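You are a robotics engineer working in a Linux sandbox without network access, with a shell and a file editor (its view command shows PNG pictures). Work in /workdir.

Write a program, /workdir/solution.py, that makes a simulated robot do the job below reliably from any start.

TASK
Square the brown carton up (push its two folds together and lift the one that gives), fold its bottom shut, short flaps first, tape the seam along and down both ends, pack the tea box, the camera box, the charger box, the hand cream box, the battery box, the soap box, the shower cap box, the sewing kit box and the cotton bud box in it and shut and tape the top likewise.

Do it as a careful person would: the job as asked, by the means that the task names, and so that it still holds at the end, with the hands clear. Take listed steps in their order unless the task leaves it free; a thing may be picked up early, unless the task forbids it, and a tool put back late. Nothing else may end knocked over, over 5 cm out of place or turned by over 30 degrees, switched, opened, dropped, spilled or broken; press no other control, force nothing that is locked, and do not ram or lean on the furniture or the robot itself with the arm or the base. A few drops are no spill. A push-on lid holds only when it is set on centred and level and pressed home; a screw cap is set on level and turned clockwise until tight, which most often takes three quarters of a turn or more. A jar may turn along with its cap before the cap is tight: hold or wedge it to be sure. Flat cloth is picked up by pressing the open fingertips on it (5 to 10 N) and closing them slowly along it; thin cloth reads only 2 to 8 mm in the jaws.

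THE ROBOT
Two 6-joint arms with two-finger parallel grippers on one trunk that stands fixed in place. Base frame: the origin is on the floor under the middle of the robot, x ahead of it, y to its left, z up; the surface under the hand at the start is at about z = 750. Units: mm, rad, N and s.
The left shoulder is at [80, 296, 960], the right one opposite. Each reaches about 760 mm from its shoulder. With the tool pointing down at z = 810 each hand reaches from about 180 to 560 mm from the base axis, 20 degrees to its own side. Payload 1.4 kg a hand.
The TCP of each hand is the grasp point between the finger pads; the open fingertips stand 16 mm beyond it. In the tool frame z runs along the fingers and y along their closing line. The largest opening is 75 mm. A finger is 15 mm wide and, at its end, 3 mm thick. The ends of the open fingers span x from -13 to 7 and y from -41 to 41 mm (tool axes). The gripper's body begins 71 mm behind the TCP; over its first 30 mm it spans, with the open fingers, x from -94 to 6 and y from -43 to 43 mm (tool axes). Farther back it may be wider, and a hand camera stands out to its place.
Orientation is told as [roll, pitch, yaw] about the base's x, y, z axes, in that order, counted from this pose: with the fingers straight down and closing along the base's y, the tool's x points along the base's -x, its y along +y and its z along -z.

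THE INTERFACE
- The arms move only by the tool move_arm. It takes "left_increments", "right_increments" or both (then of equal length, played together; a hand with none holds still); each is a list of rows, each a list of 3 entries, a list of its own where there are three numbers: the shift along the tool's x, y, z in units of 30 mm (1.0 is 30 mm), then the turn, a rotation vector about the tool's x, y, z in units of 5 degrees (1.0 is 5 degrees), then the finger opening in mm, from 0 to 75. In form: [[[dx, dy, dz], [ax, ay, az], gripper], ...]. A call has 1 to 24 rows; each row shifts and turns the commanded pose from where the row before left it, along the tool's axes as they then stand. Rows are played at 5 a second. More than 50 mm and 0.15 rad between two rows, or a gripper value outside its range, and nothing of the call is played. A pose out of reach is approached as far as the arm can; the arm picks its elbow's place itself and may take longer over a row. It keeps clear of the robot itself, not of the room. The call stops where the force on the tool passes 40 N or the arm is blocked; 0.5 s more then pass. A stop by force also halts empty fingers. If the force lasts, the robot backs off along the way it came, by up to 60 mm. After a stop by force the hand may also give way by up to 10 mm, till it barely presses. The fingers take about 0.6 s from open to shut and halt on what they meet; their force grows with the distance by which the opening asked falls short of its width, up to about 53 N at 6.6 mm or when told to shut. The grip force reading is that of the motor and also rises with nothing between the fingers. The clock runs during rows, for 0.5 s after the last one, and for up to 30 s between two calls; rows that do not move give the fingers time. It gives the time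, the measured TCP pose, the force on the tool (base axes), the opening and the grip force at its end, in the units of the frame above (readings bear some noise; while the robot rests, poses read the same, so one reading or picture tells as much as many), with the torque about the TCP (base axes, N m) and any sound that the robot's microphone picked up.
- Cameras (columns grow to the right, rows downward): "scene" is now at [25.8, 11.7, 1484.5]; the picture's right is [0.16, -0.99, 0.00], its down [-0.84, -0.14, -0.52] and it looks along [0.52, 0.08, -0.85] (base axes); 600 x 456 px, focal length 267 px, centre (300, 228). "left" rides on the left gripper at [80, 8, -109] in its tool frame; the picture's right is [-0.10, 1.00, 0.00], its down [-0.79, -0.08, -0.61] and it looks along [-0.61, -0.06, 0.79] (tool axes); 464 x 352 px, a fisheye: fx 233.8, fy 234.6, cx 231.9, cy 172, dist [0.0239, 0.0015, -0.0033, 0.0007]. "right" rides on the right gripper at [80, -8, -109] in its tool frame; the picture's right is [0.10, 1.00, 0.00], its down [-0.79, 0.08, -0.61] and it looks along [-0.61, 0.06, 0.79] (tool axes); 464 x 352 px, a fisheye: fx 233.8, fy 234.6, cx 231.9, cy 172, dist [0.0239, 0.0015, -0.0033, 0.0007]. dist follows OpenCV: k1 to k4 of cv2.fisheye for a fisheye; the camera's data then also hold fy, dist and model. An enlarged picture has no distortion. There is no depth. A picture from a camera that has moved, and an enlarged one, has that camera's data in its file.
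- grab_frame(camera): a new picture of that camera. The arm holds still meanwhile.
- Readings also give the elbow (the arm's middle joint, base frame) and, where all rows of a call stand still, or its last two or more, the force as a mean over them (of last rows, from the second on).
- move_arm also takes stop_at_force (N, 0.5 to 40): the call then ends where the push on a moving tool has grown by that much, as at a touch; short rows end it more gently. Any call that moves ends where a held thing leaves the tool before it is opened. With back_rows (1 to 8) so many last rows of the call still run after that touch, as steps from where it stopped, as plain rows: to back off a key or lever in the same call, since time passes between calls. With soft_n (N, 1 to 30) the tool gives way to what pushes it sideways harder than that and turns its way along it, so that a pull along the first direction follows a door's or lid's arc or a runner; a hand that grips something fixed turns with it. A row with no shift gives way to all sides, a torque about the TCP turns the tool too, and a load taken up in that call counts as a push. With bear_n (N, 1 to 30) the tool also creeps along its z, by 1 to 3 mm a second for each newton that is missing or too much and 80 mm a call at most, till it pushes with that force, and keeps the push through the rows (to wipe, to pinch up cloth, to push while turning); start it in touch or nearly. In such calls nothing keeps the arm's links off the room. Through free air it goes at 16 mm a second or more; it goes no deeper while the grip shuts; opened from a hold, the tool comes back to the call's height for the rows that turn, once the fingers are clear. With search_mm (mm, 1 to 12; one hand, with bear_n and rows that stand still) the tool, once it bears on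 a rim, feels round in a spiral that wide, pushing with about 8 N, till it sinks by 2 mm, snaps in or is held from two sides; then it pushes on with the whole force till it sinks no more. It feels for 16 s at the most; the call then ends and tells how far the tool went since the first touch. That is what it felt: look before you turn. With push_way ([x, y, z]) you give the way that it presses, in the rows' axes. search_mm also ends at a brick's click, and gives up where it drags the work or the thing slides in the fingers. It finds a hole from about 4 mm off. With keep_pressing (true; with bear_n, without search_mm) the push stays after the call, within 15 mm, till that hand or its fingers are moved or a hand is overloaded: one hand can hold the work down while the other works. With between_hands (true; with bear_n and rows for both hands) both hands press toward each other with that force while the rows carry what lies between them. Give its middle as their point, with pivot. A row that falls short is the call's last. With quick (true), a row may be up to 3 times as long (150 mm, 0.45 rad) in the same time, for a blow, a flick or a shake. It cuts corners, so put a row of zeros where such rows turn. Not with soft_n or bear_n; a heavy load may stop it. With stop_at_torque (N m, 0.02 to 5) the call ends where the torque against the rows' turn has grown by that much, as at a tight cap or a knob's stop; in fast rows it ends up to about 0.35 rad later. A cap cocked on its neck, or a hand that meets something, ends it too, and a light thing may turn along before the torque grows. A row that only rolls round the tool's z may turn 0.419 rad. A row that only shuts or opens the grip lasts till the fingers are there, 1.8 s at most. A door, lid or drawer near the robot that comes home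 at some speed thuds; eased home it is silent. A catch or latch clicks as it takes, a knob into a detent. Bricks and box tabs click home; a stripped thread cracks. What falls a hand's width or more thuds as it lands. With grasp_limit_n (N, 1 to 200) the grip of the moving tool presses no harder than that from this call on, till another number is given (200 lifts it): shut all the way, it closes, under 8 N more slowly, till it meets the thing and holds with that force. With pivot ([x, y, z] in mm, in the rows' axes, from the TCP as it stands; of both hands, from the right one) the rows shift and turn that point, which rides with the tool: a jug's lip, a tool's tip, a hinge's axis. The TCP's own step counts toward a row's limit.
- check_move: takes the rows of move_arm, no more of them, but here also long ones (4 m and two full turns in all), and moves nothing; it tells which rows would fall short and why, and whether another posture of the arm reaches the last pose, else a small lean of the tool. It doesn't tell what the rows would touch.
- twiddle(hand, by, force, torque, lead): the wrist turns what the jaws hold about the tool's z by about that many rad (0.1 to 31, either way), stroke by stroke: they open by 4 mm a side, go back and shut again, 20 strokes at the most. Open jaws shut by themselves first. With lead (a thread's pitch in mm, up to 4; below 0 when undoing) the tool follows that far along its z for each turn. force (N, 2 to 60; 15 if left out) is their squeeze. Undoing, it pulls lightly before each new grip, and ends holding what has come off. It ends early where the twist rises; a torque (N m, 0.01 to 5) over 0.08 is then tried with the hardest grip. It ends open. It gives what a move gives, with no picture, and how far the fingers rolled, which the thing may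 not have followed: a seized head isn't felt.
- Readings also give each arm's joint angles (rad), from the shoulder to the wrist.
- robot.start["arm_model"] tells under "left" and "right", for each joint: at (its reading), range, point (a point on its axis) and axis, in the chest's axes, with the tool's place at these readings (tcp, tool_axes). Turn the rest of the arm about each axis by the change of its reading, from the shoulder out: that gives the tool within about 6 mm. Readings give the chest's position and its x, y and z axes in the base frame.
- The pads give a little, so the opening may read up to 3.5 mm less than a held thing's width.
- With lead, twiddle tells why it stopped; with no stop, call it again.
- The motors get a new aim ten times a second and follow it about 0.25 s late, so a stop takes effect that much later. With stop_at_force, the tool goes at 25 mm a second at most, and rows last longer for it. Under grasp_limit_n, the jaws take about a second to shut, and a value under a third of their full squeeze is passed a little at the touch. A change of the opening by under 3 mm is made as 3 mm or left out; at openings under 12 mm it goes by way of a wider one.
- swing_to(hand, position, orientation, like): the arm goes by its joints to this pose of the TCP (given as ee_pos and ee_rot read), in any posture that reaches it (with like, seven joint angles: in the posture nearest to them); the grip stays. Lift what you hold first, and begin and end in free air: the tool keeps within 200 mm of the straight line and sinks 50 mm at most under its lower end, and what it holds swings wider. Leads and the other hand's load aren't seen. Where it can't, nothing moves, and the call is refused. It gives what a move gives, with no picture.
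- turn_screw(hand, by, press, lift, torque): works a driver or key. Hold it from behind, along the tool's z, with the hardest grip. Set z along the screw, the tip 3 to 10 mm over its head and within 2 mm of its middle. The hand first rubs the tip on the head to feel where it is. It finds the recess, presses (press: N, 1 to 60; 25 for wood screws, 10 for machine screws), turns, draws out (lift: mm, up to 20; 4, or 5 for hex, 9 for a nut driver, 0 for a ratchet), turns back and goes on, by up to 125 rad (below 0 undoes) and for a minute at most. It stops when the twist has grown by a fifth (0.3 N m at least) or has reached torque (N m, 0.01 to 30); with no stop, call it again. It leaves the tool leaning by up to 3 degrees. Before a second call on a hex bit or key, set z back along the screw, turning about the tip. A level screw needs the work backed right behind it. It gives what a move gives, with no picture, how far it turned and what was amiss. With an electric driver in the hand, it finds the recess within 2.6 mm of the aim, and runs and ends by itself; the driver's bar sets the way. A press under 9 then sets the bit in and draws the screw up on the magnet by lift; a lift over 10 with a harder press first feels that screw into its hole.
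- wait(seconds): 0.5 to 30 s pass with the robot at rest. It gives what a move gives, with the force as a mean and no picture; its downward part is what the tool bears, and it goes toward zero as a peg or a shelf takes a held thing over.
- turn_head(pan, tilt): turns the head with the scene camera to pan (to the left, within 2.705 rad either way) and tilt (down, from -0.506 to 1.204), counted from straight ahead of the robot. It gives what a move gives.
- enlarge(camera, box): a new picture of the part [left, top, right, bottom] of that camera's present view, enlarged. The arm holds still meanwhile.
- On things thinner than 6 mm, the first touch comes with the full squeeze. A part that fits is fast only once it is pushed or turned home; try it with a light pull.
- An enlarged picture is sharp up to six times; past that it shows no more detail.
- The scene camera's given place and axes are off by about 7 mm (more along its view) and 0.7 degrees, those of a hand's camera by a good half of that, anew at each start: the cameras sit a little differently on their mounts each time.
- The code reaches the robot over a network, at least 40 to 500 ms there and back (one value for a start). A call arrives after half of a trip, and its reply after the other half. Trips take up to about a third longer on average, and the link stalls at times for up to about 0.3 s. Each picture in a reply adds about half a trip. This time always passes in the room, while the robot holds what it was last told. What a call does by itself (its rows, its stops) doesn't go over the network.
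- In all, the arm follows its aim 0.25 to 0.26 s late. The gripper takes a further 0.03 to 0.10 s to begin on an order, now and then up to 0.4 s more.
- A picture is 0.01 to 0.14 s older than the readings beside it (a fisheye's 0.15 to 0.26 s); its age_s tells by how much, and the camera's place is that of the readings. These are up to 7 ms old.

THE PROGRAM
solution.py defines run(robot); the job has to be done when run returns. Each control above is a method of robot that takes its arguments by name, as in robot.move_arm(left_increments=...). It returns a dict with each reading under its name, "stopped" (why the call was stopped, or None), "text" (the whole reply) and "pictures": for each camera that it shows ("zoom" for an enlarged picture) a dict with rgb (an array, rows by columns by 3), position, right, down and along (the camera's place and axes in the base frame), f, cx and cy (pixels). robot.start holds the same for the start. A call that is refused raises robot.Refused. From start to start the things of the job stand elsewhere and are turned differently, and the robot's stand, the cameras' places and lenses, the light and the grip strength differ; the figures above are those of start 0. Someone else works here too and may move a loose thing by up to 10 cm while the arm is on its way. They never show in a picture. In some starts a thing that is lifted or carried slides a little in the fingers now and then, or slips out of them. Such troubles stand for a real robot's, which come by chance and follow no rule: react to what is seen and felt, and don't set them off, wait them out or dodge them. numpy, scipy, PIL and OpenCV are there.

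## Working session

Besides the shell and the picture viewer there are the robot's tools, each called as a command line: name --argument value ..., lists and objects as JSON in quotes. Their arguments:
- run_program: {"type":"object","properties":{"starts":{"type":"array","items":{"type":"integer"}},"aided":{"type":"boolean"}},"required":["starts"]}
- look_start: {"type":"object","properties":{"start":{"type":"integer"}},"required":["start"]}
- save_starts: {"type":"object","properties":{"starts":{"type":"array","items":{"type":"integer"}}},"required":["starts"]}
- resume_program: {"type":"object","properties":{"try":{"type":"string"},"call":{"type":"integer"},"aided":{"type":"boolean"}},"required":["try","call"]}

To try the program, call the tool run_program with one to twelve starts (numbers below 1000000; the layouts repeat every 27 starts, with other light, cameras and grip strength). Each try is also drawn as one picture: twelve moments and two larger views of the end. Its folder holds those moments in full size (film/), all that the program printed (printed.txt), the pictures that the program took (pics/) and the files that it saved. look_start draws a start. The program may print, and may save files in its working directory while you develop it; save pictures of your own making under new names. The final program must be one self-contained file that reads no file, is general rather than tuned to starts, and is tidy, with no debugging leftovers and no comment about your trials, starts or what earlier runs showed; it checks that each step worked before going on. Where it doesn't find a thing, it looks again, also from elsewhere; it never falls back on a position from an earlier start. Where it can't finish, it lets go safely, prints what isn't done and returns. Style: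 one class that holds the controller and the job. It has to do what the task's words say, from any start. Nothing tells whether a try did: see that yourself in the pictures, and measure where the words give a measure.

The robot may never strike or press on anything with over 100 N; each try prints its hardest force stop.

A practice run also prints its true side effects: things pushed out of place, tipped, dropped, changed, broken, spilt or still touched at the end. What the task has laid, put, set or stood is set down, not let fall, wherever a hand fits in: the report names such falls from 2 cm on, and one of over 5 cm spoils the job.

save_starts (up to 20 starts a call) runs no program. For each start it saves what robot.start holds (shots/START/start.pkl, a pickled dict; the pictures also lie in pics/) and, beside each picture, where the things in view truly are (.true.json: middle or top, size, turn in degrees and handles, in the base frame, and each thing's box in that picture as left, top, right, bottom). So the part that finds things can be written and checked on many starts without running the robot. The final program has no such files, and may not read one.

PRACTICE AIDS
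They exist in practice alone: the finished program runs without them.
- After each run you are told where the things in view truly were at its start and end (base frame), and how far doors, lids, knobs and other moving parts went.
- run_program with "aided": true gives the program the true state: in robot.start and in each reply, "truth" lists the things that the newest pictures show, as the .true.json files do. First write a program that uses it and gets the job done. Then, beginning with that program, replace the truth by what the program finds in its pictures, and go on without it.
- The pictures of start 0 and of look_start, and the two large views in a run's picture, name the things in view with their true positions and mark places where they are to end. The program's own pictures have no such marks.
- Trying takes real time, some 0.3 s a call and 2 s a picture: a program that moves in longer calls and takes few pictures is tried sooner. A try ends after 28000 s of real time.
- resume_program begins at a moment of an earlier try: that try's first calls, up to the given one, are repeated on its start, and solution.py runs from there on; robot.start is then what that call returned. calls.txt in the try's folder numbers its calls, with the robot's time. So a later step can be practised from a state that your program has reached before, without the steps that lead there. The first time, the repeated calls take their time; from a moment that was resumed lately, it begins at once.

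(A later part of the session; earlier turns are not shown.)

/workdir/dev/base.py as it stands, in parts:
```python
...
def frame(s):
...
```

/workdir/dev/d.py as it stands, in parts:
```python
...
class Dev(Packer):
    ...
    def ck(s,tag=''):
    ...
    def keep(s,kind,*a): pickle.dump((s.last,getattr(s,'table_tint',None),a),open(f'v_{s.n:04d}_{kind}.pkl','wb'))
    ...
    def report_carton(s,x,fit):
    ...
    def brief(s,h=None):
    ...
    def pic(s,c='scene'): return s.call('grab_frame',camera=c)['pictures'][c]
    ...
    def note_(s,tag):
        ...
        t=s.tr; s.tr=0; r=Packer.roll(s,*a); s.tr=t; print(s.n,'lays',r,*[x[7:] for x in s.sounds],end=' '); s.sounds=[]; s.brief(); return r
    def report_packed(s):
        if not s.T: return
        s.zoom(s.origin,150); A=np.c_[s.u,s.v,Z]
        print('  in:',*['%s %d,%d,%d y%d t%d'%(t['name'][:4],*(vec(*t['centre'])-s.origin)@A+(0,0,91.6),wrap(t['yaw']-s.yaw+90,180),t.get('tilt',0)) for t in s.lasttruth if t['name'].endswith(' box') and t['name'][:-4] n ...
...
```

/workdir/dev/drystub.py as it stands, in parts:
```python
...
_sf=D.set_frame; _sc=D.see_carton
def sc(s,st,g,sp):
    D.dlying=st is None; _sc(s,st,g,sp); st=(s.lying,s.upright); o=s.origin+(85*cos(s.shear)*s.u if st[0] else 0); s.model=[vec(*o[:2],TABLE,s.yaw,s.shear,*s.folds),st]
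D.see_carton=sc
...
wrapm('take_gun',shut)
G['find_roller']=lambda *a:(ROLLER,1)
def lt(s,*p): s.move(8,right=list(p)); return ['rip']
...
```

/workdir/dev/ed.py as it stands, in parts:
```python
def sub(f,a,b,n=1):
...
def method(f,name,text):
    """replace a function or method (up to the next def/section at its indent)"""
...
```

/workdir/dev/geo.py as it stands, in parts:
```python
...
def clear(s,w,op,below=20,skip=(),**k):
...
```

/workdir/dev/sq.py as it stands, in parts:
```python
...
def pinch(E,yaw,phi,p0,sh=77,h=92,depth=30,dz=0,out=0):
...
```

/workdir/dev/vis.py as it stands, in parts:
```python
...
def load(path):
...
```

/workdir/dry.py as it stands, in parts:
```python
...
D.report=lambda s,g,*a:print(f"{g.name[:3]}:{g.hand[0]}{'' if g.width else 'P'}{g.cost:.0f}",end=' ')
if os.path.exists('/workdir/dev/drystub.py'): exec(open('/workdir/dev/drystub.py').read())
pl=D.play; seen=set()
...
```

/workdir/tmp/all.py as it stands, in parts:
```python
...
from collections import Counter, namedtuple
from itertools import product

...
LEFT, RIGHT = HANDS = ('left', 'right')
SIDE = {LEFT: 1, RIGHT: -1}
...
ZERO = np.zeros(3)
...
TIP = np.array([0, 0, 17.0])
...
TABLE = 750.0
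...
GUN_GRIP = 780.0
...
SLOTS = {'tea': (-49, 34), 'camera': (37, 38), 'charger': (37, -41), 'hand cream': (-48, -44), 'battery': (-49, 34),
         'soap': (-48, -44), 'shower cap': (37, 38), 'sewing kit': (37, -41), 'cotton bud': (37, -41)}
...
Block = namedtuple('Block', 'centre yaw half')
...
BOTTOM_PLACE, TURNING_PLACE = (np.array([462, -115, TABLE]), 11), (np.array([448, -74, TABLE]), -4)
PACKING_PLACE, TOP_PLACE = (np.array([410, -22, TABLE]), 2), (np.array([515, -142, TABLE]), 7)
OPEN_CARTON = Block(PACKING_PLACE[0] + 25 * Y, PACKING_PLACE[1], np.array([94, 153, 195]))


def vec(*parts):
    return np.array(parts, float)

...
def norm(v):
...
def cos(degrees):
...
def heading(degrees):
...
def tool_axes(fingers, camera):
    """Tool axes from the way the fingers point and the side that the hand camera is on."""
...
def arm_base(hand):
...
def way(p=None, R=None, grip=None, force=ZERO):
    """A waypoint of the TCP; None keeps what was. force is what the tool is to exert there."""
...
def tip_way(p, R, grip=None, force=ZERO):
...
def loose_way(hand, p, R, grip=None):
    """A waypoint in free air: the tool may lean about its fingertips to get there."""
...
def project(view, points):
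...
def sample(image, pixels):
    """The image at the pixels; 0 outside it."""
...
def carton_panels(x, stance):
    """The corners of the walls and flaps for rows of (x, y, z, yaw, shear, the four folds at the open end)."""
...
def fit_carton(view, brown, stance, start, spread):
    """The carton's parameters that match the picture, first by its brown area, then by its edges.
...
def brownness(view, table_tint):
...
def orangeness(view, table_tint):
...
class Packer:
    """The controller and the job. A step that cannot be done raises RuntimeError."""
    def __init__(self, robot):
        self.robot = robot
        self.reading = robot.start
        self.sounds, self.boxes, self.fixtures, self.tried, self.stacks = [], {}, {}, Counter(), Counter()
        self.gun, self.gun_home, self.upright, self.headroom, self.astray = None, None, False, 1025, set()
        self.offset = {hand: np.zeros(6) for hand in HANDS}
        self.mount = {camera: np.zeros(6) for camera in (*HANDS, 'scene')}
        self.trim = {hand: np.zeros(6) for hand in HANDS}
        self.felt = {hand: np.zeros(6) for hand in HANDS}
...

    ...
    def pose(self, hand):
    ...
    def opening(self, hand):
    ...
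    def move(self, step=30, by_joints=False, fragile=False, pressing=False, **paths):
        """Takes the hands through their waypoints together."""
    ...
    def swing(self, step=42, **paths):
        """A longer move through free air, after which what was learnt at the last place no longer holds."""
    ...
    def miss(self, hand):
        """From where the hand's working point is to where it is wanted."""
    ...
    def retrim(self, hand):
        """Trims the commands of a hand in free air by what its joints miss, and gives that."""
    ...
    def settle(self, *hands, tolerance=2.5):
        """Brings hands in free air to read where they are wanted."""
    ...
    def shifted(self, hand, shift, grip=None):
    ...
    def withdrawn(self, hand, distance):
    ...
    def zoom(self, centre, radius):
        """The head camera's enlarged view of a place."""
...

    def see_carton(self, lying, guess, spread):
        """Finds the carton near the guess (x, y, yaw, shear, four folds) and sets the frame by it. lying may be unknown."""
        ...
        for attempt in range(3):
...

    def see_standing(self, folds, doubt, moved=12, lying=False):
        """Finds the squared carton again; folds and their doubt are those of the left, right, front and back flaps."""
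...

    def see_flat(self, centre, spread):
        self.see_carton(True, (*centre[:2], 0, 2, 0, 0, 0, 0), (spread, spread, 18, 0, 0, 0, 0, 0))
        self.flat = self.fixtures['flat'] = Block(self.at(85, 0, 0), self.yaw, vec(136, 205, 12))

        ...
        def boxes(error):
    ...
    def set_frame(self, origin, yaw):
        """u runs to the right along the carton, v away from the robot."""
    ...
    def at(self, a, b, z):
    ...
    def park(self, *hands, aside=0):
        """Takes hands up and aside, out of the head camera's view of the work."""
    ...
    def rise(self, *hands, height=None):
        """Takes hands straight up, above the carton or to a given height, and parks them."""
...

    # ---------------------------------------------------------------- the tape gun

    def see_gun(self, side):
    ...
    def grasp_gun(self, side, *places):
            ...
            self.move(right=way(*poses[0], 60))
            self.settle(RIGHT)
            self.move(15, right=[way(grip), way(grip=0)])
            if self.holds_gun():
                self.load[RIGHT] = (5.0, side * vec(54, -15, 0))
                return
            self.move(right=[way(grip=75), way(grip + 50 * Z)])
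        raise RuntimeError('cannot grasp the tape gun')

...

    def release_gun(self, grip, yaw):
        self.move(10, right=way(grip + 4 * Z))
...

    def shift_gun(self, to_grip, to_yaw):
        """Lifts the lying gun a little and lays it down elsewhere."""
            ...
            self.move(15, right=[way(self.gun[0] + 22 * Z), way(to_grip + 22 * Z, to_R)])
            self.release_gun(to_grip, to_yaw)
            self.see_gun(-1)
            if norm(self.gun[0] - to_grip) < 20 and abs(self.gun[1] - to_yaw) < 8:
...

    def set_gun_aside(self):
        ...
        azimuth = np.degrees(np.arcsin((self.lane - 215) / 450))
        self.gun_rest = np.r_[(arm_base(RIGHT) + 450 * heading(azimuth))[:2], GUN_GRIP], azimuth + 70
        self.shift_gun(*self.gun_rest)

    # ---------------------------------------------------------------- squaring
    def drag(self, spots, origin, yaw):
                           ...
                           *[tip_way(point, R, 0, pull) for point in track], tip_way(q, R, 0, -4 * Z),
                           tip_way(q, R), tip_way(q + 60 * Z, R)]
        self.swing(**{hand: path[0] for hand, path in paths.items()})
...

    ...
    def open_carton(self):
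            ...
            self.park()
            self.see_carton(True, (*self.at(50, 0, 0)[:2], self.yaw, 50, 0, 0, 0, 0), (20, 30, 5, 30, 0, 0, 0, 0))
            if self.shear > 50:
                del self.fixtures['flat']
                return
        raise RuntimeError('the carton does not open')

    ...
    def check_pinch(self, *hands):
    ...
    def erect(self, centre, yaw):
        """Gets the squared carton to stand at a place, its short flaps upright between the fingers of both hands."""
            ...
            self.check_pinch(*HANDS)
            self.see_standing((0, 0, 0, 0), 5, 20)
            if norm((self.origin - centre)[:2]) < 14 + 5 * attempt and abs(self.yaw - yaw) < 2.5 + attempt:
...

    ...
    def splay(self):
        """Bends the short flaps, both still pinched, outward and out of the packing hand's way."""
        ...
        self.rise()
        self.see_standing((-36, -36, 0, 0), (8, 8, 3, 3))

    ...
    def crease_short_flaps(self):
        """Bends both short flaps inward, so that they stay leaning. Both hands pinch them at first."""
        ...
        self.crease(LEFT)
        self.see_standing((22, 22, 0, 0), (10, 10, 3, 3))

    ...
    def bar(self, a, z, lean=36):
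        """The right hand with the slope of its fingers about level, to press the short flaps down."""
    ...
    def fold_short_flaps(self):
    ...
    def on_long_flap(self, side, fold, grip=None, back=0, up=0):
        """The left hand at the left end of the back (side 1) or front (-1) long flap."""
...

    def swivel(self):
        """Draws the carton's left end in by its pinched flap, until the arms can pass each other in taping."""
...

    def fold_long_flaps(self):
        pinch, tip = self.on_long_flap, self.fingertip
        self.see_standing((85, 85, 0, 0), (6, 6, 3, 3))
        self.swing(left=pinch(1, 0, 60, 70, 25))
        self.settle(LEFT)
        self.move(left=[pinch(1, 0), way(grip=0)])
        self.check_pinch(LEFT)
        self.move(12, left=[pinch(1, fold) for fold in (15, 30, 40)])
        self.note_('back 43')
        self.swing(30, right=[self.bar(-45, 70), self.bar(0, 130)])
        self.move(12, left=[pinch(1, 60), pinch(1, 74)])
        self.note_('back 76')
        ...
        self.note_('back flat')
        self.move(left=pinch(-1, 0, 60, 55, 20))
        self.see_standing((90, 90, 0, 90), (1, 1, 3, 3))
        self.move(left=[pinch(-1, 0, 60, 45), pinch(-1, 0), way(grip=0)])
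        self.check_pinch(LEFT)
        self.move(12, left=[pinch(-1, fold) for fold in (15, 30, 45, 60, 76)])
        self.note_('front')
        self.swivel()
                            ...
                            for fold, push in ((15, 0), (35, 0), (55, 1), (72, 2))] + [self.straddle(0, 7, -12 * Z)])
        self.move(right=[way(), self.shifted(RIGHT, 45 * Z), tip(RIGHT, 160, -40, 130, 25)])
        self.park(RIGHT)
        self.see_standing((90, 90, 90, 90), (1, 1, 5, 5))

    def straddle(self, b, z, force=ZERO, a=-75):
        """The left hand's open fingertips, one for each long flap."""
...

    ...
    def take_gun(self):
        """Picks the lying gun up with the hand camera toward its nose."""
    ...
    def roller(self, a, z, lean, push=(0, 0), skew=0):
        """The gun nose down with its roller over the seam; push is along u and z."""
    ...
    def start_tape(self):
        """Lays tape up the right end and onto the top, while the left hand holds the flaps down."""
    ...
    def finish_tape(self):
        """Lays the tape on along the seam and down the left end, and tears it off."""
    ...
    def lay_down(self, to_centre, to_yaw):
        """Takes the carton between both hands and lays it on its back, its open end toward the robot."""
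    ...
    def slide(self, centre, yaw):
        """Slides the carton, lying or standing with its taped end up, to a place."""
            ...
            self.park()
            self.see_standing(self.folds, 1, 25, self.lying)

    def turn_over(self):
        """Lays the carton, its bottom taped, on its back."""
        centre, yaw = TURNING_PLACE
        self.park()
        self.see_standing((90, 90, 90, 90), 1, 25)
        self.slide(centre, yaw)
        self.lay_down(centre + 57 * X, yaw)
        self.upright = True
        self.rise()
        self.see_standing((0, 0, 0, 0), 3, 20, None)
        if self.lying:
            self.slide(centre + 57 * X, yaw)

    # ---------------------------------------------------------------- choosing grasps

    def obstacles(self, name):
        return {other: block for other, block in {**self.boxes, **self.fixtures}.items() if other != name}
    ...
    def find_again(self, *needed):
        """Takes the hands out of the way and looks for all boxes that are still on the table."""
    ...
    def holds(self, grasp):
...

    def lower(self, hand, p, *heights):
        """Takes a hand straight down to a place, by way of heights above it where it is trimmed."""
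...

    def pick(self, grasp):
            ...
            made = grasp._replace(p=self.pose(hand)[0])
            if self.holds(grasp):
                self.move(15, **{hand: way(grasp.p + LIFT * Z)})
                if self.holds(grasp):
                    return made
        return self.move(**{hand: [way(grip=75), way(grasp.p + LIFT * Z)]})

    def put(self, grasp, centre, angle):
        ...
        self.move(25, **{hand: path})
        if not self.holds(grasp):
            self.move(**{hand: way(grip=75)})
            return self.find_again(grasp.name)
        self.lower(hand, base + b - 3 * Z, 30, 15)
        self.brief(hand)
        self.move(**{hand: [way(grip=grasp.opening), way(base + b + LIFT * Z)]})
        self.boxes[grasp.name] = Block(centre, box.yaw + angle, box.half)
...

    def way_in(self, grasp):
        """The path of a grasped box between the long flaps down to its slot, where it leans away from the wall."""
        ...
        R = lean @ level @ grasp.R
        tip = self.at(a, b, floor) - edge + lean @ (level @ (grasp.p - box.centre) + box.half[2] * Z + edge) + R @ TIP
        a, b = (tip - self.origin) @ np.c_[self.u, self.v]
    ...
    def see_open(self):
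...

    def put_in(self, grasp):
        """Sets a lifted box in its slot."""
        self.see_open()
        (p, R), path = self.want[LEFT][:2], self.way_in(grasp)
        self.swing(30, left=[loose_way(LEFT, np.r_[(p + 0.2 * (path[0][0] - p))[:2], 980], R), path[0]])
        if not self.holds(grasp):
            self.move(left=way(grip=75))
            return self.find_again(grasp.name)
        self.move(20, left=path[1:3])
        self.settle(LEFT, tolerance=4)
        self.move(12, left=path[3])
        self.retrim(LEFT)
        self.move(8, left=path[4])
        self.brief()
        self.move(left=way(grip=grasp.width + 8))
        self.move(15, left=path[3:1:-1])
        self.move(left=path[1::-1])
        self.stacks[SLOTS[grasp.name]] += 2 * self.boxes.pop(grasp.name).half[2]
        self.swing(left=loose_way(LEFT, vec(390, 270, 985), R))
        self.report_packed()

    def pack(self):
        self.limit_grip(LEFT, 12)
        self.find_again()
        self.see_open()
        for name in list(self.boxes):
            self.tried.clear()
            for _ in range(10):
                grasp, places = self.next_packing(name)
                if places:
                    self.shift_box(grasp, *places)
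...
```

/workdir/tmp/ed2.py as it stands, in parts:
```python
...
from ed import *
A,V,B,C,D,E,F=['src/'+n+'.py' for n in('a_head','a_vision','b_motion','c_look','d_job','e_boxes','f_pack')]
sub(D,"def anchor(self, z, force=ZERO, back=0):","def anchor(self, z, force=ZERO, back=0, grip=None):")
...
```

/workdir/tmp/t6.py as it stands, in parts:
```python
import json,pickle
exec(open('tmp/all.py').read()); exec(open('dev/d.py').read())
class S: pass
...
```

View /workdir/tmp/a.png

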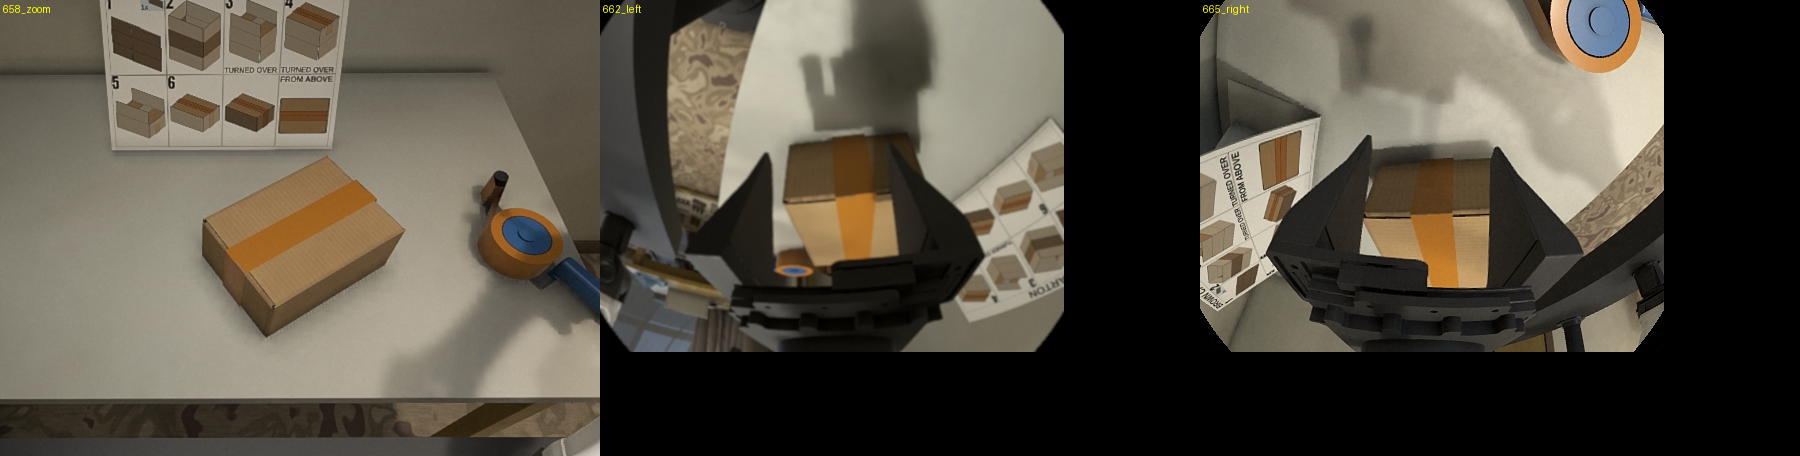

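```bash
cd /workdir
cat > tmp/ed3.py <<'E'
import sys; sys.path.insert(0,'dev')
from ed import *
A,V,B,C,D,E,F=['src/'+n+'.py' for n in('a_head','a_vision','b_motion','c_look','d_job','e_boxes','f_pack')]
sub(B,"""        self.gun, self.gun_home, self.upright, self.headroom, self.astray = None, None, False, 1025, set()
""","""        self.gun, self.gun_home, self.headroom, self.astray, self.taken = None, None, 1025, set(), {}
        self.squared = self.taped = self.upright = False
""")
sub(A,"OPEN_CARTON = ","""# Folds of the left, right, front and back flaps, inward from upright.
OPEN, CREASED, SHUT = (0, 0, 0, 0), (22, 22, 0, 0), (90, 90, 90, 90)
OPEN_CARTON = """)
sub(A,"""# Folds of the left, right, front and back flaps, inward from upright.
OPEN, CREASED, SHUT = (0, 0, 0, 0), (22, 22, 0, 0), (90, 90, 90, 90)
OPEN_CARTON = Block(PACKING_PLACE[0] + 25 * Y, PACKING_PLACE[1], np.array([94, 153, 195]))
""","""OPEN_CARTON = Block(PACKING_PLACE[0] + 25 * Y, PACKING_PLACE[1], np.array([94, 153, 195]))

# Folds of the left, right, front and back flaps, inward from upright.
OPEN, SPLAYED, CREASED, SHUT = (0, 0, 0, 0), (-36, -36, 0, 0), (22, 22, 0, 0), (90, 90, 90, 90)
""")
method(C,'see_carton','''
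    def see_carton(self, place, spread, *states):
        """Finds the carton near a place (x, y, yaw, shear) in one of the states (lying, upright, folds); sets the frame."""
        place, spread = np.insert(vec(*place), 2, TABLE), np.insert(vec(*spread), 2, 0) + 0.01
        shifts = np.pad(np.r_[[ZERO], 45 * heading(np.arange(0, 360, 90))], ((0, 0), (0, 6)))
        for attempt in range(4):
            guesses = [(state[:2], np.r_[place, state[2]]) for state in states]
            view = self.zoom(np.mean([carton_panels(x[None], stance) for stance, x in guesses], (0, 1, 2, 3)), 200 + 2 * spread[0])
            brown = brownness(view, self.table_tint)
            fit = fit_carton(view, brown, *guesses[0], spread)
            if len(states) > 1 or fit.quality < 0.74:
                fit = max((fit_carton(view, brown, stance, x + shift, spread) for stance, x in guesses for shift in shifts),
                          key=lambda each: each.explained)
            self.report_carton(guesses[0][1], fit)
            if fit.quality > 0.66 - 0.03 * attempt and norm(fit.x[:2] - place[:2]) < 60:
                break
            place[:2], spread[[0, 1, 3]], spread[5:] = fit.x[:2], (45, 45, 15), np.minimum(2 * spread[5:], 25)
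        else:
            raise RuntimeError('cannot make out the carton')
        (self.lying, self.upright), self.centre, self.shear, self.folds = fit.stance, fit.x[:3], fit.x[4], fit.x[5:]
        shift = -85 * cos(self.shear) * heading(fit.x[3] - 90) if self.lying else (98.6 if self.upright else 182.6) * Z
        self.set_frame(self.centre + shift, fit.x[3])
''')
method(C,'see_standing','''
    def see_standing(self, folds, doubt, moved=12):
        """Finds the standing carton again, given how doubtful its folds and its place are."""
        spread = moved, moved, moved / 2.5, 0 if self.taped else moved / 2.4, *np.broadcast_to(doubt, 4)
        self.see_carton((*self.origin[:2], self.yaw, 90), spread, (False, self.upright, folds))

    def see_squared(self, *states, doubt=3):
        """Finds the squared carton when it may have slid or tipped into one of the states."""
        self.see_carton((*self.origin[:2], self.yaw, 90), (22, 22, 9, 0 if self.taped else 20, *[doubt] * 4), *states)

    def see_anew(self):
        """Finds out how the squared carton is after a mishap."""
        states = [(False, self.upright, folds) for folds in (OPEN, SPLAYED, CREASED, (85, 85, 0, 40), (85, 85, 40, 40), SHUT)]
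        if not self.stacks:
            states += [(True, self.taped, OPEN), (False, self.taped, OPEN)]
        self.see_squared(*states, doubt=14)
''')
sub(C,"self.see_carton(True, (*centre[:2], 0, 2, 0, 0, 0, 0), (spread, spread, 18, 0, 0, 0, 0, 0))","self.see_carton((*centre[:2], 0, 2), (spread, spread, 18, 0, *OPEN), (True, False, OPEN))")
sub(D,"self.see_carton(True, (*self.at(50, 0, 0)[:2], self.yaw, 50, 0, 0, 0, 0), (20, 30, 5, 30, 0, 0, 0, 0))","self.see_carton((*self.at(50, 0, 0)[:2], self.yaw, 50), (20, 30, 5, 30, *OPEN), (True, False, OPEN))")
sub(D,"""                del self.fixtures['flat']
""","""                del self.fixtures['flat']
                self.squared = True
""")
sub(D,"self.see_standing((0, 0, 0, 0), 5, 20)","self.see_standing(OPEN, 5, 20)")
sub(D,"(-36, -36, 0, 0)","SPLAYED"); sub(D,"(22, 22, 0, 0)","CREASED")
sub(D,"self.see_standing((90, 90, 90, 90), (1, 1, 5, 5))","""self.see_standing(SHUT, (1, 1, 5, 5))
        if min(self.folds) < 78:
            raise RuntimeError('the long flaps are not shut')""")
# holding things
sub(D,"""    # ---------------------------------------------------------------- the tape gun
""","""    def release(self, hand, p):
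        \"\"\"Lowers what a hand holds until the TCP is at p, lets go of it and takes the hand up.\"\"\"
        self.move(10, **{hand: way(p + 4 * Z)})
        self.forget(hand)
        self.move(10, **{hand: [way(p), way(), way(grip=min(75, self.opening(hand) + 38)), way(p + 50 * Z)]})
        self.move(**{hand: loose_way(hand, p + 130 * Z, self.want[hand][1])})

    def forget(self, hand):
        self.load[hand], self.contact[hand] = (0.0, ZERO), TIP
        self.taken.pop(hand, None)

    def put_back(self, hand):
        \"\"\"Returns what a hand holds to where it was taken.\"\"\"
        (p, R), (q, Q) = self.taken[hand], self.want[hand][:2]
        lift = max(985 - (q + Q @ self.contact[hand])[2], 0) * Z
        self.swing(**{hand: [loose_way(hand, q + lift, Q), loose_way(hand, p + 200 * Z, R)]})
        self.move(**{hand: way(p + 50 * Z, R)})
        self.release(hand, p)

    # ---------------------------------------------------------------- the tape gun
""")
method(D,'release_gun','')
sub(D,"self.load[RIGHT] = (5.0, side * vec(54, -15, 0))","self.load[RIGHT], self.taken[RIGHT] = (5.0, side * vec(54, -15, 0)), (grip, poses[0][1])")
sub(D,"            self.release_gun(to_grip, to_yaw)\n","            self.release(RIGHT, to_grip)\n            self.gun = to_grip, to_yaw\n")
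sub(D,"""        self.gun_rest = np.r_[(arm_base(RIGHT) + 450 * heading(azimuth))[:2], GUN_GRIP], azimuth + 70
        self.shift_gun(*self.gun_rest)
""","""        self.shift_gun(np.r_[(arm_base(RIGHT) + 450 * heading(azimuth))[:2], GUN_GRIP], azimuth + 70)
""")
sub(D,"tip_way(q, R), tip_way(q + 60 * Z, R)]","tip_way(q, R), tip_way(q + 15 * Z, R, 14), tip_way(q + 60 * Z, R)]")
sub(D,"self.shifted(RIGHT, 45 * Z)","self.shifted(RIGHT, 45 * Z, 14)")
method(D,'put_gun','''
    def tape(self):
        """Tapes the seam of the flaps that the left hand holds down, and checks the tape."""
        self.take_gun()
        self.start_tape()
        heard = self.finish_tape()
        self.swing(right=self.roller(240, 150 if self.upright else 80, 12))
        self.put_back(RIGHT)
        self.park()
        self.see_standing(SHUT, (1, 1, 5, 5), 25)
        view = self.zoom(self.origin, 150)
        seam = np.array([[self.at(a, b, 7) for b in (-10, 0, 10)] for a in range(-108, 109, 6)])
        covered = sample(np.float32(orangeness(view, self.table_tint)), project(view, seam)).max(1).mean()
        self.report_tape(heard, covered)
        if not heard or covered < 0.96 or min(self.folds) < 80:
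            raise RuntimeError('the tape does not cover the seam and both ends')
        self.taped = True

    def close(self, centre, yaw):
        """Folds the open end shut at a place and tapes it, going on from how far that has got."""
        if self.lying or max(self.folds[2:]) < 20:
            self.erect(centre, yaw)
            self.crease_short_flaps()
            self.fold_short_flaps()
        if min(self.folds[2:]) < 36:
            self.fold_long_flaps()
        else:
            self.press_shut(centre + vec(-42, -28, 0))
        self.tape()
''')
sub(D,"""    def straddle(self""","""    def press_shut(self, centre):
        \"\"\"Presses down long flaps that have been shut before; if tape holds them, at the place for taping.\"\"\"
        if min(self.folds) > 80:
            self.slide(centre, 29)
        self.swing(left=(*self.straddle(0, 120)[:2], 75, ZERO))
        self.settle(LEFT)
        self.move(12, left=[(*self.straddle(0, 25)[:2], 75, -5 * Z), self.straddle(0, 7, -12 * Z)])
        self.see_standing(SHUT, (1, 1, 5, 5))

    def straddle(self""")
sub(D,"""        self.settle(RIGHT)
        self.note_('left')
""","""        self.settle(RIGHT)
        self.note_('left')
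        self.see_standing((85, 85, 0, 0), (6, 6, 3, 3))
        if min(self.folds[:2]) < 60:
            raise RuntimeError('the short flaps are not shut')
""")
sub(D,"""        pinch, tip = self.on_long_flap, self.fingertip
        self.see_standing((85, 85, 0, 0), (6, 6, 3, 3))
        self.swing(left=pinch(1, 0, 60, 70, 25))
        self.settle(LEFT)
        self.move(left=[pinch(1, 0), way(grip=0)])
        self.check_pinch(LEFT)
        self.move(12, left=[pinch(1, fold) for fold in (15, 30, 40)])
        self.note_('back 43')
        self.swing(30, right=[self.bar(-45, 70), self.bar(0, 130)])
""","""        pinch, tip = self.on_long_flap, self.fingertip
        front, back = self.folds[2:] * (self.folds[2:] > 12)
        self.swing(left=pinch(1, back, 60, 70, 25))
        self.pinch_long_flap(1, back)
        self.move(12, left=[pinch(1, max(fold, back)) for fold in (15, 30, 40)])
        self.note_('back 43')
        if not back:
            self.swing(30, right=[self.bar(-45, 70), self.bar(0, 130)])
""")
sub(D,"""        self.move(left=pinch(-1, 0, 60, 55, 20))
        self.see_standing((90, 90, 0, 90), (1, 1, 3, 3))
        self.move(left=[pinch(-1, 0, 60, 45), pinch(-1, 0), way(grip=0)])
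        self.check_pinch(LEFT)
        self.move(12, left=[pinch(-1, fold) for fold in (15, 30, 45, 60, 76)])
""","""        self.move(left=pinch(-1, front, 60, 55, 20))
        self.see_standing((90, 90, front, 90), (1, 1, 3, 3))
        self.pinch_long_flap(-1, front)
        self.move(12, left=[pinch(-1, max(fold, front)) for fold in (15, 30, 45, 60, 76)])
""")
sub(D,"""    def swivel(self""","""    def pinch_long_flap(self, side, fold):
        for deeper in 0, 10:
            self.move(left=self.on_long_flap(side, fold, 60, 45))
            self.settle(LEFT, tolerance=4)
            self.move(left=[self.on_long_flap(side, fold, back=-deeper), way(grip=0)])
            if self.opening(LEFT) > 0.8:
                break
        self.check_pinch(LEFT)

    def swivel(self""")
sub(D,"self.see_standing(self.folds, 1, 25, self.lying)","self.see_squared((self.lying, self.upright, self.folds))")
method(D,'turn_over','''
    def turn_over(self):
        """Stands the carton on its taped bottom, by way of its back, ready for packing."""
        centre, yaw = TURNING_PLACE
        if not self.upright:
            self.slide(centre, yaw)
            self.lay_down(centre + 57 * X, yaw)
            self.rise()
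            self.see_squared((True, True, OPEN), (False, True, OPEN), (False, False, SHUT))
        if not self.upright:
            raise RuntimeError('the carton does not turn over')
        if self.lying:
            self.slide(centre + 57 * X, yaw)
        self.erect(*PACKING_PLACE)
        self.splay()
''')
sub(E,"""                if self.holds(grasp):
                    return made
""","""                if self.holds(grasp):
                    self.taken[hand] = made.p, made.R
                    return made
""")
sub(E,"""    def lower(self""","""    def lost(self, grasp):
        \"\"\"Whether a carried box has slipped out; it is then looked for.\"\"\"
        if self.holds(grasp):
            return False
        self.forget(grasp.hand)
        self.move(**{grasp.hand: way(grip=grasp.opening)})
        self.find_again(grasp.name)
        return True

    def lower(self""")
sub(E,"""        if not self.holds(grasp):
            self.move(**{hand: way(grip=75)})
            return self.find_again(grasp.name)
""","""        if self.lost(grasp):
            return
""")
sub(E,"""        self.move(**{hand: [way(grip=grasp.opening), way(base""","""        self.forget(hand)
        self.move(**{hand: [way(grip=grasp.opening), way(base""")
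sub(F,"def way_in(self, grasp):","def way_in(self, grasp, aside=0):")
sub(F,"tip = self.at(a, b, floor)","tip = self.at(a, b + aside * np.sign(b), floor)")
method(F,'put_in','''
    def put_in(self, grasp):
        """Sets a lifted box in its slot, or a little beside it if it does not go down there."""
        self.see_open()
        (p, R), path = self.want[LEFT][:2], self.way_in(grasp)
        self.swing(30, left=[loose_way(LEFT, np.r_[(p + 0.2 * (path[0][0] - p))[:2], 980], R), path[0]])
        if self.lost(grasp):
            return
        self.move(20, left=path[1])
        for aside in 0, -7, 7, -14:
            path = self.way_in(grasp, aside)
            self.move(20, left=path[2])
            self.settle(LEFT, tolerance=4)
            self.move(12, left=path[3])
            if norm(self.miss(LEFT)) < 10:
                self.retrim(LEFT)
            self.move(8, left=path[4])
            self.brief()
            if -self.miss(LEFT)[2] < 13:
                break
        else:
            raise RuntimeError(f'the {grasp.name} box does not go down in the carton')
        self.forget(LEFT)
        self.stacks[SLOTS[grasp.name]] += 2 * self.boxes.pop(grasp.name).half[2]
        self.move(left=way(grip=grasp.width + 8))
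        self.move(15, left=path[3:1:-1])
        self.move(left=path[1::-1])
        self.swing(left=loose_way(LEFT, vec(390, 270, 985), R))
        self.report_packed()
''')
open('src/g_run.py','w').write('''
    # ---------------------------------------------------------------- the whole job

    def let_go(self, hand):
        """Sets down what a hand holds, opens it and takes it clear."""
        self.move(**{hand: way(*self.pose(hand))})
        if hand in self.taken and self.opening(hand) > 10:
            self.put_back(hand)
        else:
            self.forget(hand)
            self.move(**{hand: [way(grip=max(40, self.want[hand][2])), self.withdrawn(hand, 45)]})
        self.rise(hand)

    def attempt(self, step):
        """Tries a step up to four times, with the hands taken clear after each failure. Whether it worked."""
        troubles = RuntimeError, ValueError, self.robot.Refused
        for again in range(4):
            try:
                if again and self.squared:
                    self.see_anew()
                step()
                return True
            except troubles as trouble:
                self.report_trouble()
                print('Trouble:', trouble)
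            for hand in RIGHT, LEFT:
                with suppress(*troubles):
                    self.let_go(hand)
        return False

    def work(self):
        steps = {'finding the things': self.take_stock,
                 'laying the tape gun ready': self.set_gun_aside,
                 'clearing the work area': self.clear_work_area,
                 'squaring the carton': self.open_carton,
                 'shutting and taping the bottom': lambda: self.close(*BOTTOM_PLACE),
                 'turning the carton over': self.turn_over,
                 'packing the boxes': self.pack,
                 'shutting and taping the top': lambda: self.close(*TOP_PLACE)}
        undone = list(steps)
        while undone and self.attempt(steps[undone[0]]):
            undone.pop(0)
        if self.gun_home and not self.attempt(lambda: self.shift_gun(*self.gun_home)):
            undone.append('putting the tape gun back')
        print('Not done: ' + ', '.join(undone) + '.' if undone else 'The carton is packed and taped.')


def run(robot):
    Packer(robot).work()
''')
sub(A,"from itertools","from contextlib import suppress\nfrom itertools")
sub('dev/d.py',"    def report_packed(s):","""    def report_tape(s,h,c): s.keep('gun',[]); print(s.n,'tape heard',h,'covered %.2f'%c)
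    def report_trouble(s):
        import traceback
        print('TROUBLE',s.n,*['%s:%d'%(f.name,f.lineno) for f in traceback.extract_tb(sys.exc_info()[2]) if 'all.py' in f.filename][1:])
    def report_packed(s):""")
sub('dev/drystub.py',"""def sc(s,st,g,sp):
    D.dlying=st is None; _sc(s,st,g,sp);""","""def sc(s,g,sp,*sts):
    D.dlying=len(sts)>1; _sc(s,g,sp,*sts);""")
sub('dev/drystub.py',"G['find_roller']","G['orangeness']=lambda v,t:v.clear>-1; D.report_tape=lambda *a:None\nG['find_roller']")
E
python3 tmp/ed3.py
cat > dev/e1.py <<'E'
def ends(s):
    for h in HANDS:
        p=s.at(-250*SIDE[h],-20,70); R=tool_axes(s.u*SIDE[h]*.2-Z,-s.u*SIDE[h])
        s.swing(**{h:loose_way(h,p,R,75)}); s.pic(h); s.park(h)
def _wrap(name,tag):
    f=getattr(Packer,name)
    def g(s,*a):
        if name=='open_carton': Dev.moved=1
        t=tag(s) if callable(tag) else tag+'2'*(s.upright and name not in('pack','splay')); s.quiet=t in QUIET; s.tr=(t in TRACE)+2*(t+'!' in TRACE)
        r=f(s,*a); s.tr=0; s.ck(t)
        if t==STOP: raise SystemError('stop')
        return r
    setattr(Dev,name,g)
for _n,_t in dict(take_stock='stock',set_gun_aside='gun',clear_work_area='cleared',open_carton='lying',erect=lambda s:'moved' if s.stacks else 'upright' if s.taped else 'stand',crease_short_flaps='creased',fold_short_flaps='short',fold_long_flaps='long',tape='taped',splay='splayed',pack='packed').items(): _wrap(_n,_t)
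REST=dict(stand='crease_short_flaps fold_short_flaps fold_long_flaps tape',creased='fold_short_flaps fold_long_flaps tape',short='fold_long_flaps tape',long='tape',taped='',upright='splay',splayed='')
DONE=dict(stock=1,gun=2,cleared=3,lying=4,stand=5,creased=5,short=5,long=5,taped=5,upright=6,splayed=6,packed=7,moved=8,creased2=8,short2=8,long2=8,taped2=8)
def run(robot):
    s=Dev(robot,'auto' if robot.start['t']>0 else None); st=getattr(s,'stage',None); k=[0]
    def attempt(step):
        k[0]+=1
        if k[0]<DONE.get(st,0): return True
        if k[0]==DONE.get(st,0):
            todo=[lambda:[getattr(s,n)() for n in REST.get(st.rstrip('2').replace('moved','stand'),'').split()]]
            return Packer.attempt(s,lambda:(todo.pop() if todo else step)())
        return Packer.attempt(s,step)
    Dev.attempt=lambda _,step:attempt(step)
    s.work()
QUIET=('short','long','taped','short2','long2','taped2'); TRACE=(); STOP=None
E
cat > dev/build.py <<'E'
"""src -> tmp/final.py without the development hooks"""
import glob,re
s=''.join(open(f).read() for f in sorted(glob.glob('/workdir/src/*.py')))
s=re.sub(r'(?m)^ +self\.(note_|troller|report\w*|brief)\(.*\n','',s)
open('/workdir/tmp/final.py','w').write(s); compile(s,'final','exec'); print(len(s.split('\n')),'lines; longest',max(map(len,s.split('\n'))))
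E
python3 dry.py 9 | grep -v "near\|lean"; python3 dev/build.py; python3 - <<'E'
exec(open('/workdir/dev/off.py').read().split('if __name__')[0])
import inspect
print(open('/workdir/dev/off.py').read()[:1500])
E
```

```text
bat:l0 soa:l1 soa:l2 sho:l8 sew:l5 cot:l12 The carton is packed and taped.
dry ok
1939 lines; longest 147
import sys,os,json,glob,pickle,time,types,numpy as np
sys.path.insert(0,'/workdir/dev'); os.chdir('/workdir'); os.system('cat src/*.py > tmp/all.py')
sys.modules['exp']=types.ModuleType('exp'); exec(compile(open('tmp/all.py').read(),'tmp/all.py','exec'),sys.modules['exp'].__dict__)
from exp import *
np.set_printoptions(precision=1,suppress=True,linewidth=200)
def kept(f):
    (c,pic,pos,axes,clear),tint,a=pickle.load(open(glob.glob(f)[0],'rb')); v=make_view(pic); h,w=v.clear.shape
    return v._replace(position=pos,axes=axes,clear=np.unpackbits(clear)[:h*w].reshape(h,w).astype(np.float32)),pic['rgb'].copy(),tint,a
def poly(im,v,l,col): cv2.polylines(im,[(np.clip(project(v,l),-2000,2000)*16).astype(np.int32)],False,col,1,cv2.LINE_AA,4)
def drawbox(im,v,b,col=(0,255,0)):
    for e in EDGES:
        e=e.copy(); k=np.flatnonzero(e[3].round(3)==0)[0]; e[:,k]/=.8; poly(im,v,b.centre+(e*b.half)@turn(Z,-b.yaw),col)
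def drawc(im,v,x,st,col=(0,255,0)):
    P=carton_panels(x[None],st)[0]; L=SEGMENTS@P.reshape(48,3)
    for l in L[unhidden(v.position,L,P).all(1)]: poly(im,v,l,col)
def tile(ims,c=3,S=1):
    ims=[cv2.resize(i,(int(600*S),int(456*S))) for i in ims]; ims+=[ims[0]*0]*(-len(ims)%c); cv2.imwrite('tmp/a.png',np.vstack([np.hstack(ims[i:i+c]) for i in range(0,len(ims),c)])[...,::-1])
def showv(fs,c=3,S=.8):
    ims=[]
    for f in fs:
        v,im,tt,a=kept(f); k=glob.glob(f)[0]; im[v.clear<1]=im[v.clear<1]*.7+[40,0,0]
        if k.endswith('box.pkl'):
            drawbox(im,v,a[
```

```bash
cd /workdir && ls && cat dev/mk.sh && cat solution.py && wc -l src/*.py && cat dev/e1.py
```

```text
dev
dr.sh
dry.py
last.sh
lg.sh
mont.py
pics
runs
shots
show.sh
solution.py
src
start0
tmp
#!/bin/sh
# loader for development runs: the program is the given files, run in order
cat > /workdir/solution.py <<EOT
import sys, traceback
sys.path.insert(0, '/workdir/dev')
_log = open('log.txt', 'w', buffering=1)
import types
sys.modules['exp'] = types.ModuleType('exp'); _G = sys.modules['exp'].__dict__
for _f in "$*".split():
    _src = open('/workdir/' + _f).read()
    open('src_' + _f.split('/')[-1], 'w').write(_src)
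    exec(compile(_src, _f, 'exec'), _G)
def run(robot):
    out = sys.stdout
    sys.stdout = _log
    try:
        _G['run'](robot)
    except Exception:
        traceback.print_exc(file=_log); print(traceback.format_exc()[-120:], file=out)
    sys.stdout = out
EOT
import sys, traceback
sys.path.insert(0, '/workdir/dev')
_log = open('log.txt', 'w', buffering=1)
import types
sys.modules['exp'] = types.ModuleType('exp'); _G = sys.modules['exp'].__dict__
for _f in "tmp/all.py dev/d.py dev/e1.py".split():
    _src = open('/workdir/' + _f).read()
    open('src_' + _f.split('/')[-1], 'w').write(_src)
    exec(compile(_src, _f, 'exec'), _G)
def run(robot):
    out = sys.stdout
    sys.stdout = _log
    try:
        _G['run'](robot)
    except Exception:
        traceback.print_exc(file=_log); print(traceback.format_exc()[-120:], file=out)
    sys.stdout = out
   210 src/a_head.py
   180 src/a_vision.py
   107 src/a_wcarton.py
    43 src/a_xgun.py
   209 src/b_motion.py
   206 src/c_look.py
   579 src/d_job.py
   272 src/e_boxes.py
   117 src/f_pack.py
    49 src/g_run.py
  1972 total
def ends(s):
    for h in HANDS:
        p=s.at(-250*SIDE[h],-20,70); R=tool_axes(s.u*SIDE[h]*.2-Z,-s.u*SIDE[h])
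        s.swing(**{h:loose_way(h,p,R,75)}); s.pic(h); s.park(h)
def _wrap(name,tag):
    f=getattr(Packer,name)
    def g(s,*a):
        if name=='open_carton': Dev.moved=1
        t=tag(s) if callable(tag) else tag+'2'*(s.upright and name not in('pack','splay')); s.quiet=t in QUIET; s.tr=(t in TRACE)+2*(t+'!' in TRACE)
        r=f(s,*a); s.tr=0; s.ck(t)
        if t==STOP: raise SystemError('stop')
        return r
    setattr(Dev,name,g)
for _n,_t in dict(take_stock='stock',set_gun_aside='gun',clear_work_area='cleared',open_carton='lying',erect=lambda s:'moved' if s.stacks else 'upright' if s.taped else 'stand',crease_short_flaps='creased',fold_short_flaps='short',fold_long_flaps='long',tape='taped',splay='splayed',pack='packed').items(): _wrap(_n,_t)
REST=dict(stand='crease_short_flaps fold_short_flaps fold_long_flaps tape',creased='fold_short_flaps fold_long_flaps tape',short='fold_long_flaps tape',long='tape',taped='',upright='splay',splayed='')
DONE=dict(stock=1,gun=2,cleared=3,lying=4,stand=5,creased=5,short=5,long=5,taped=5,upright=6,splayed=6,packed=7,moved=8,creased2=8,short2=8,long2=8,taped2=8)
def run(robot):
    s=Dev(robot,'auto' if robot.start['t']>0 else None); st=getattr(s,'stage',None); k=[0]
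    def attempt(step):
        k[0]+=1
        if k[0]<DONE.get(st,0): return True
        if k[0]==DONE.get(st,0):
            todo=[lambda:[getattr(s,n)() for n in REST.get(st.rstrip('2').replace('moved','stand'),'').split()]]
            return Packer.attempt(s,lambda:(todo.pop() if todo else step)())
        return Packer.attempt(s,step)
    Dev.attempt=lambda _,step:attempt(step)
    s.work()
QUIET=('short','long','taped','short2','long2','taped2'); TRACE=(); STOP=None
```

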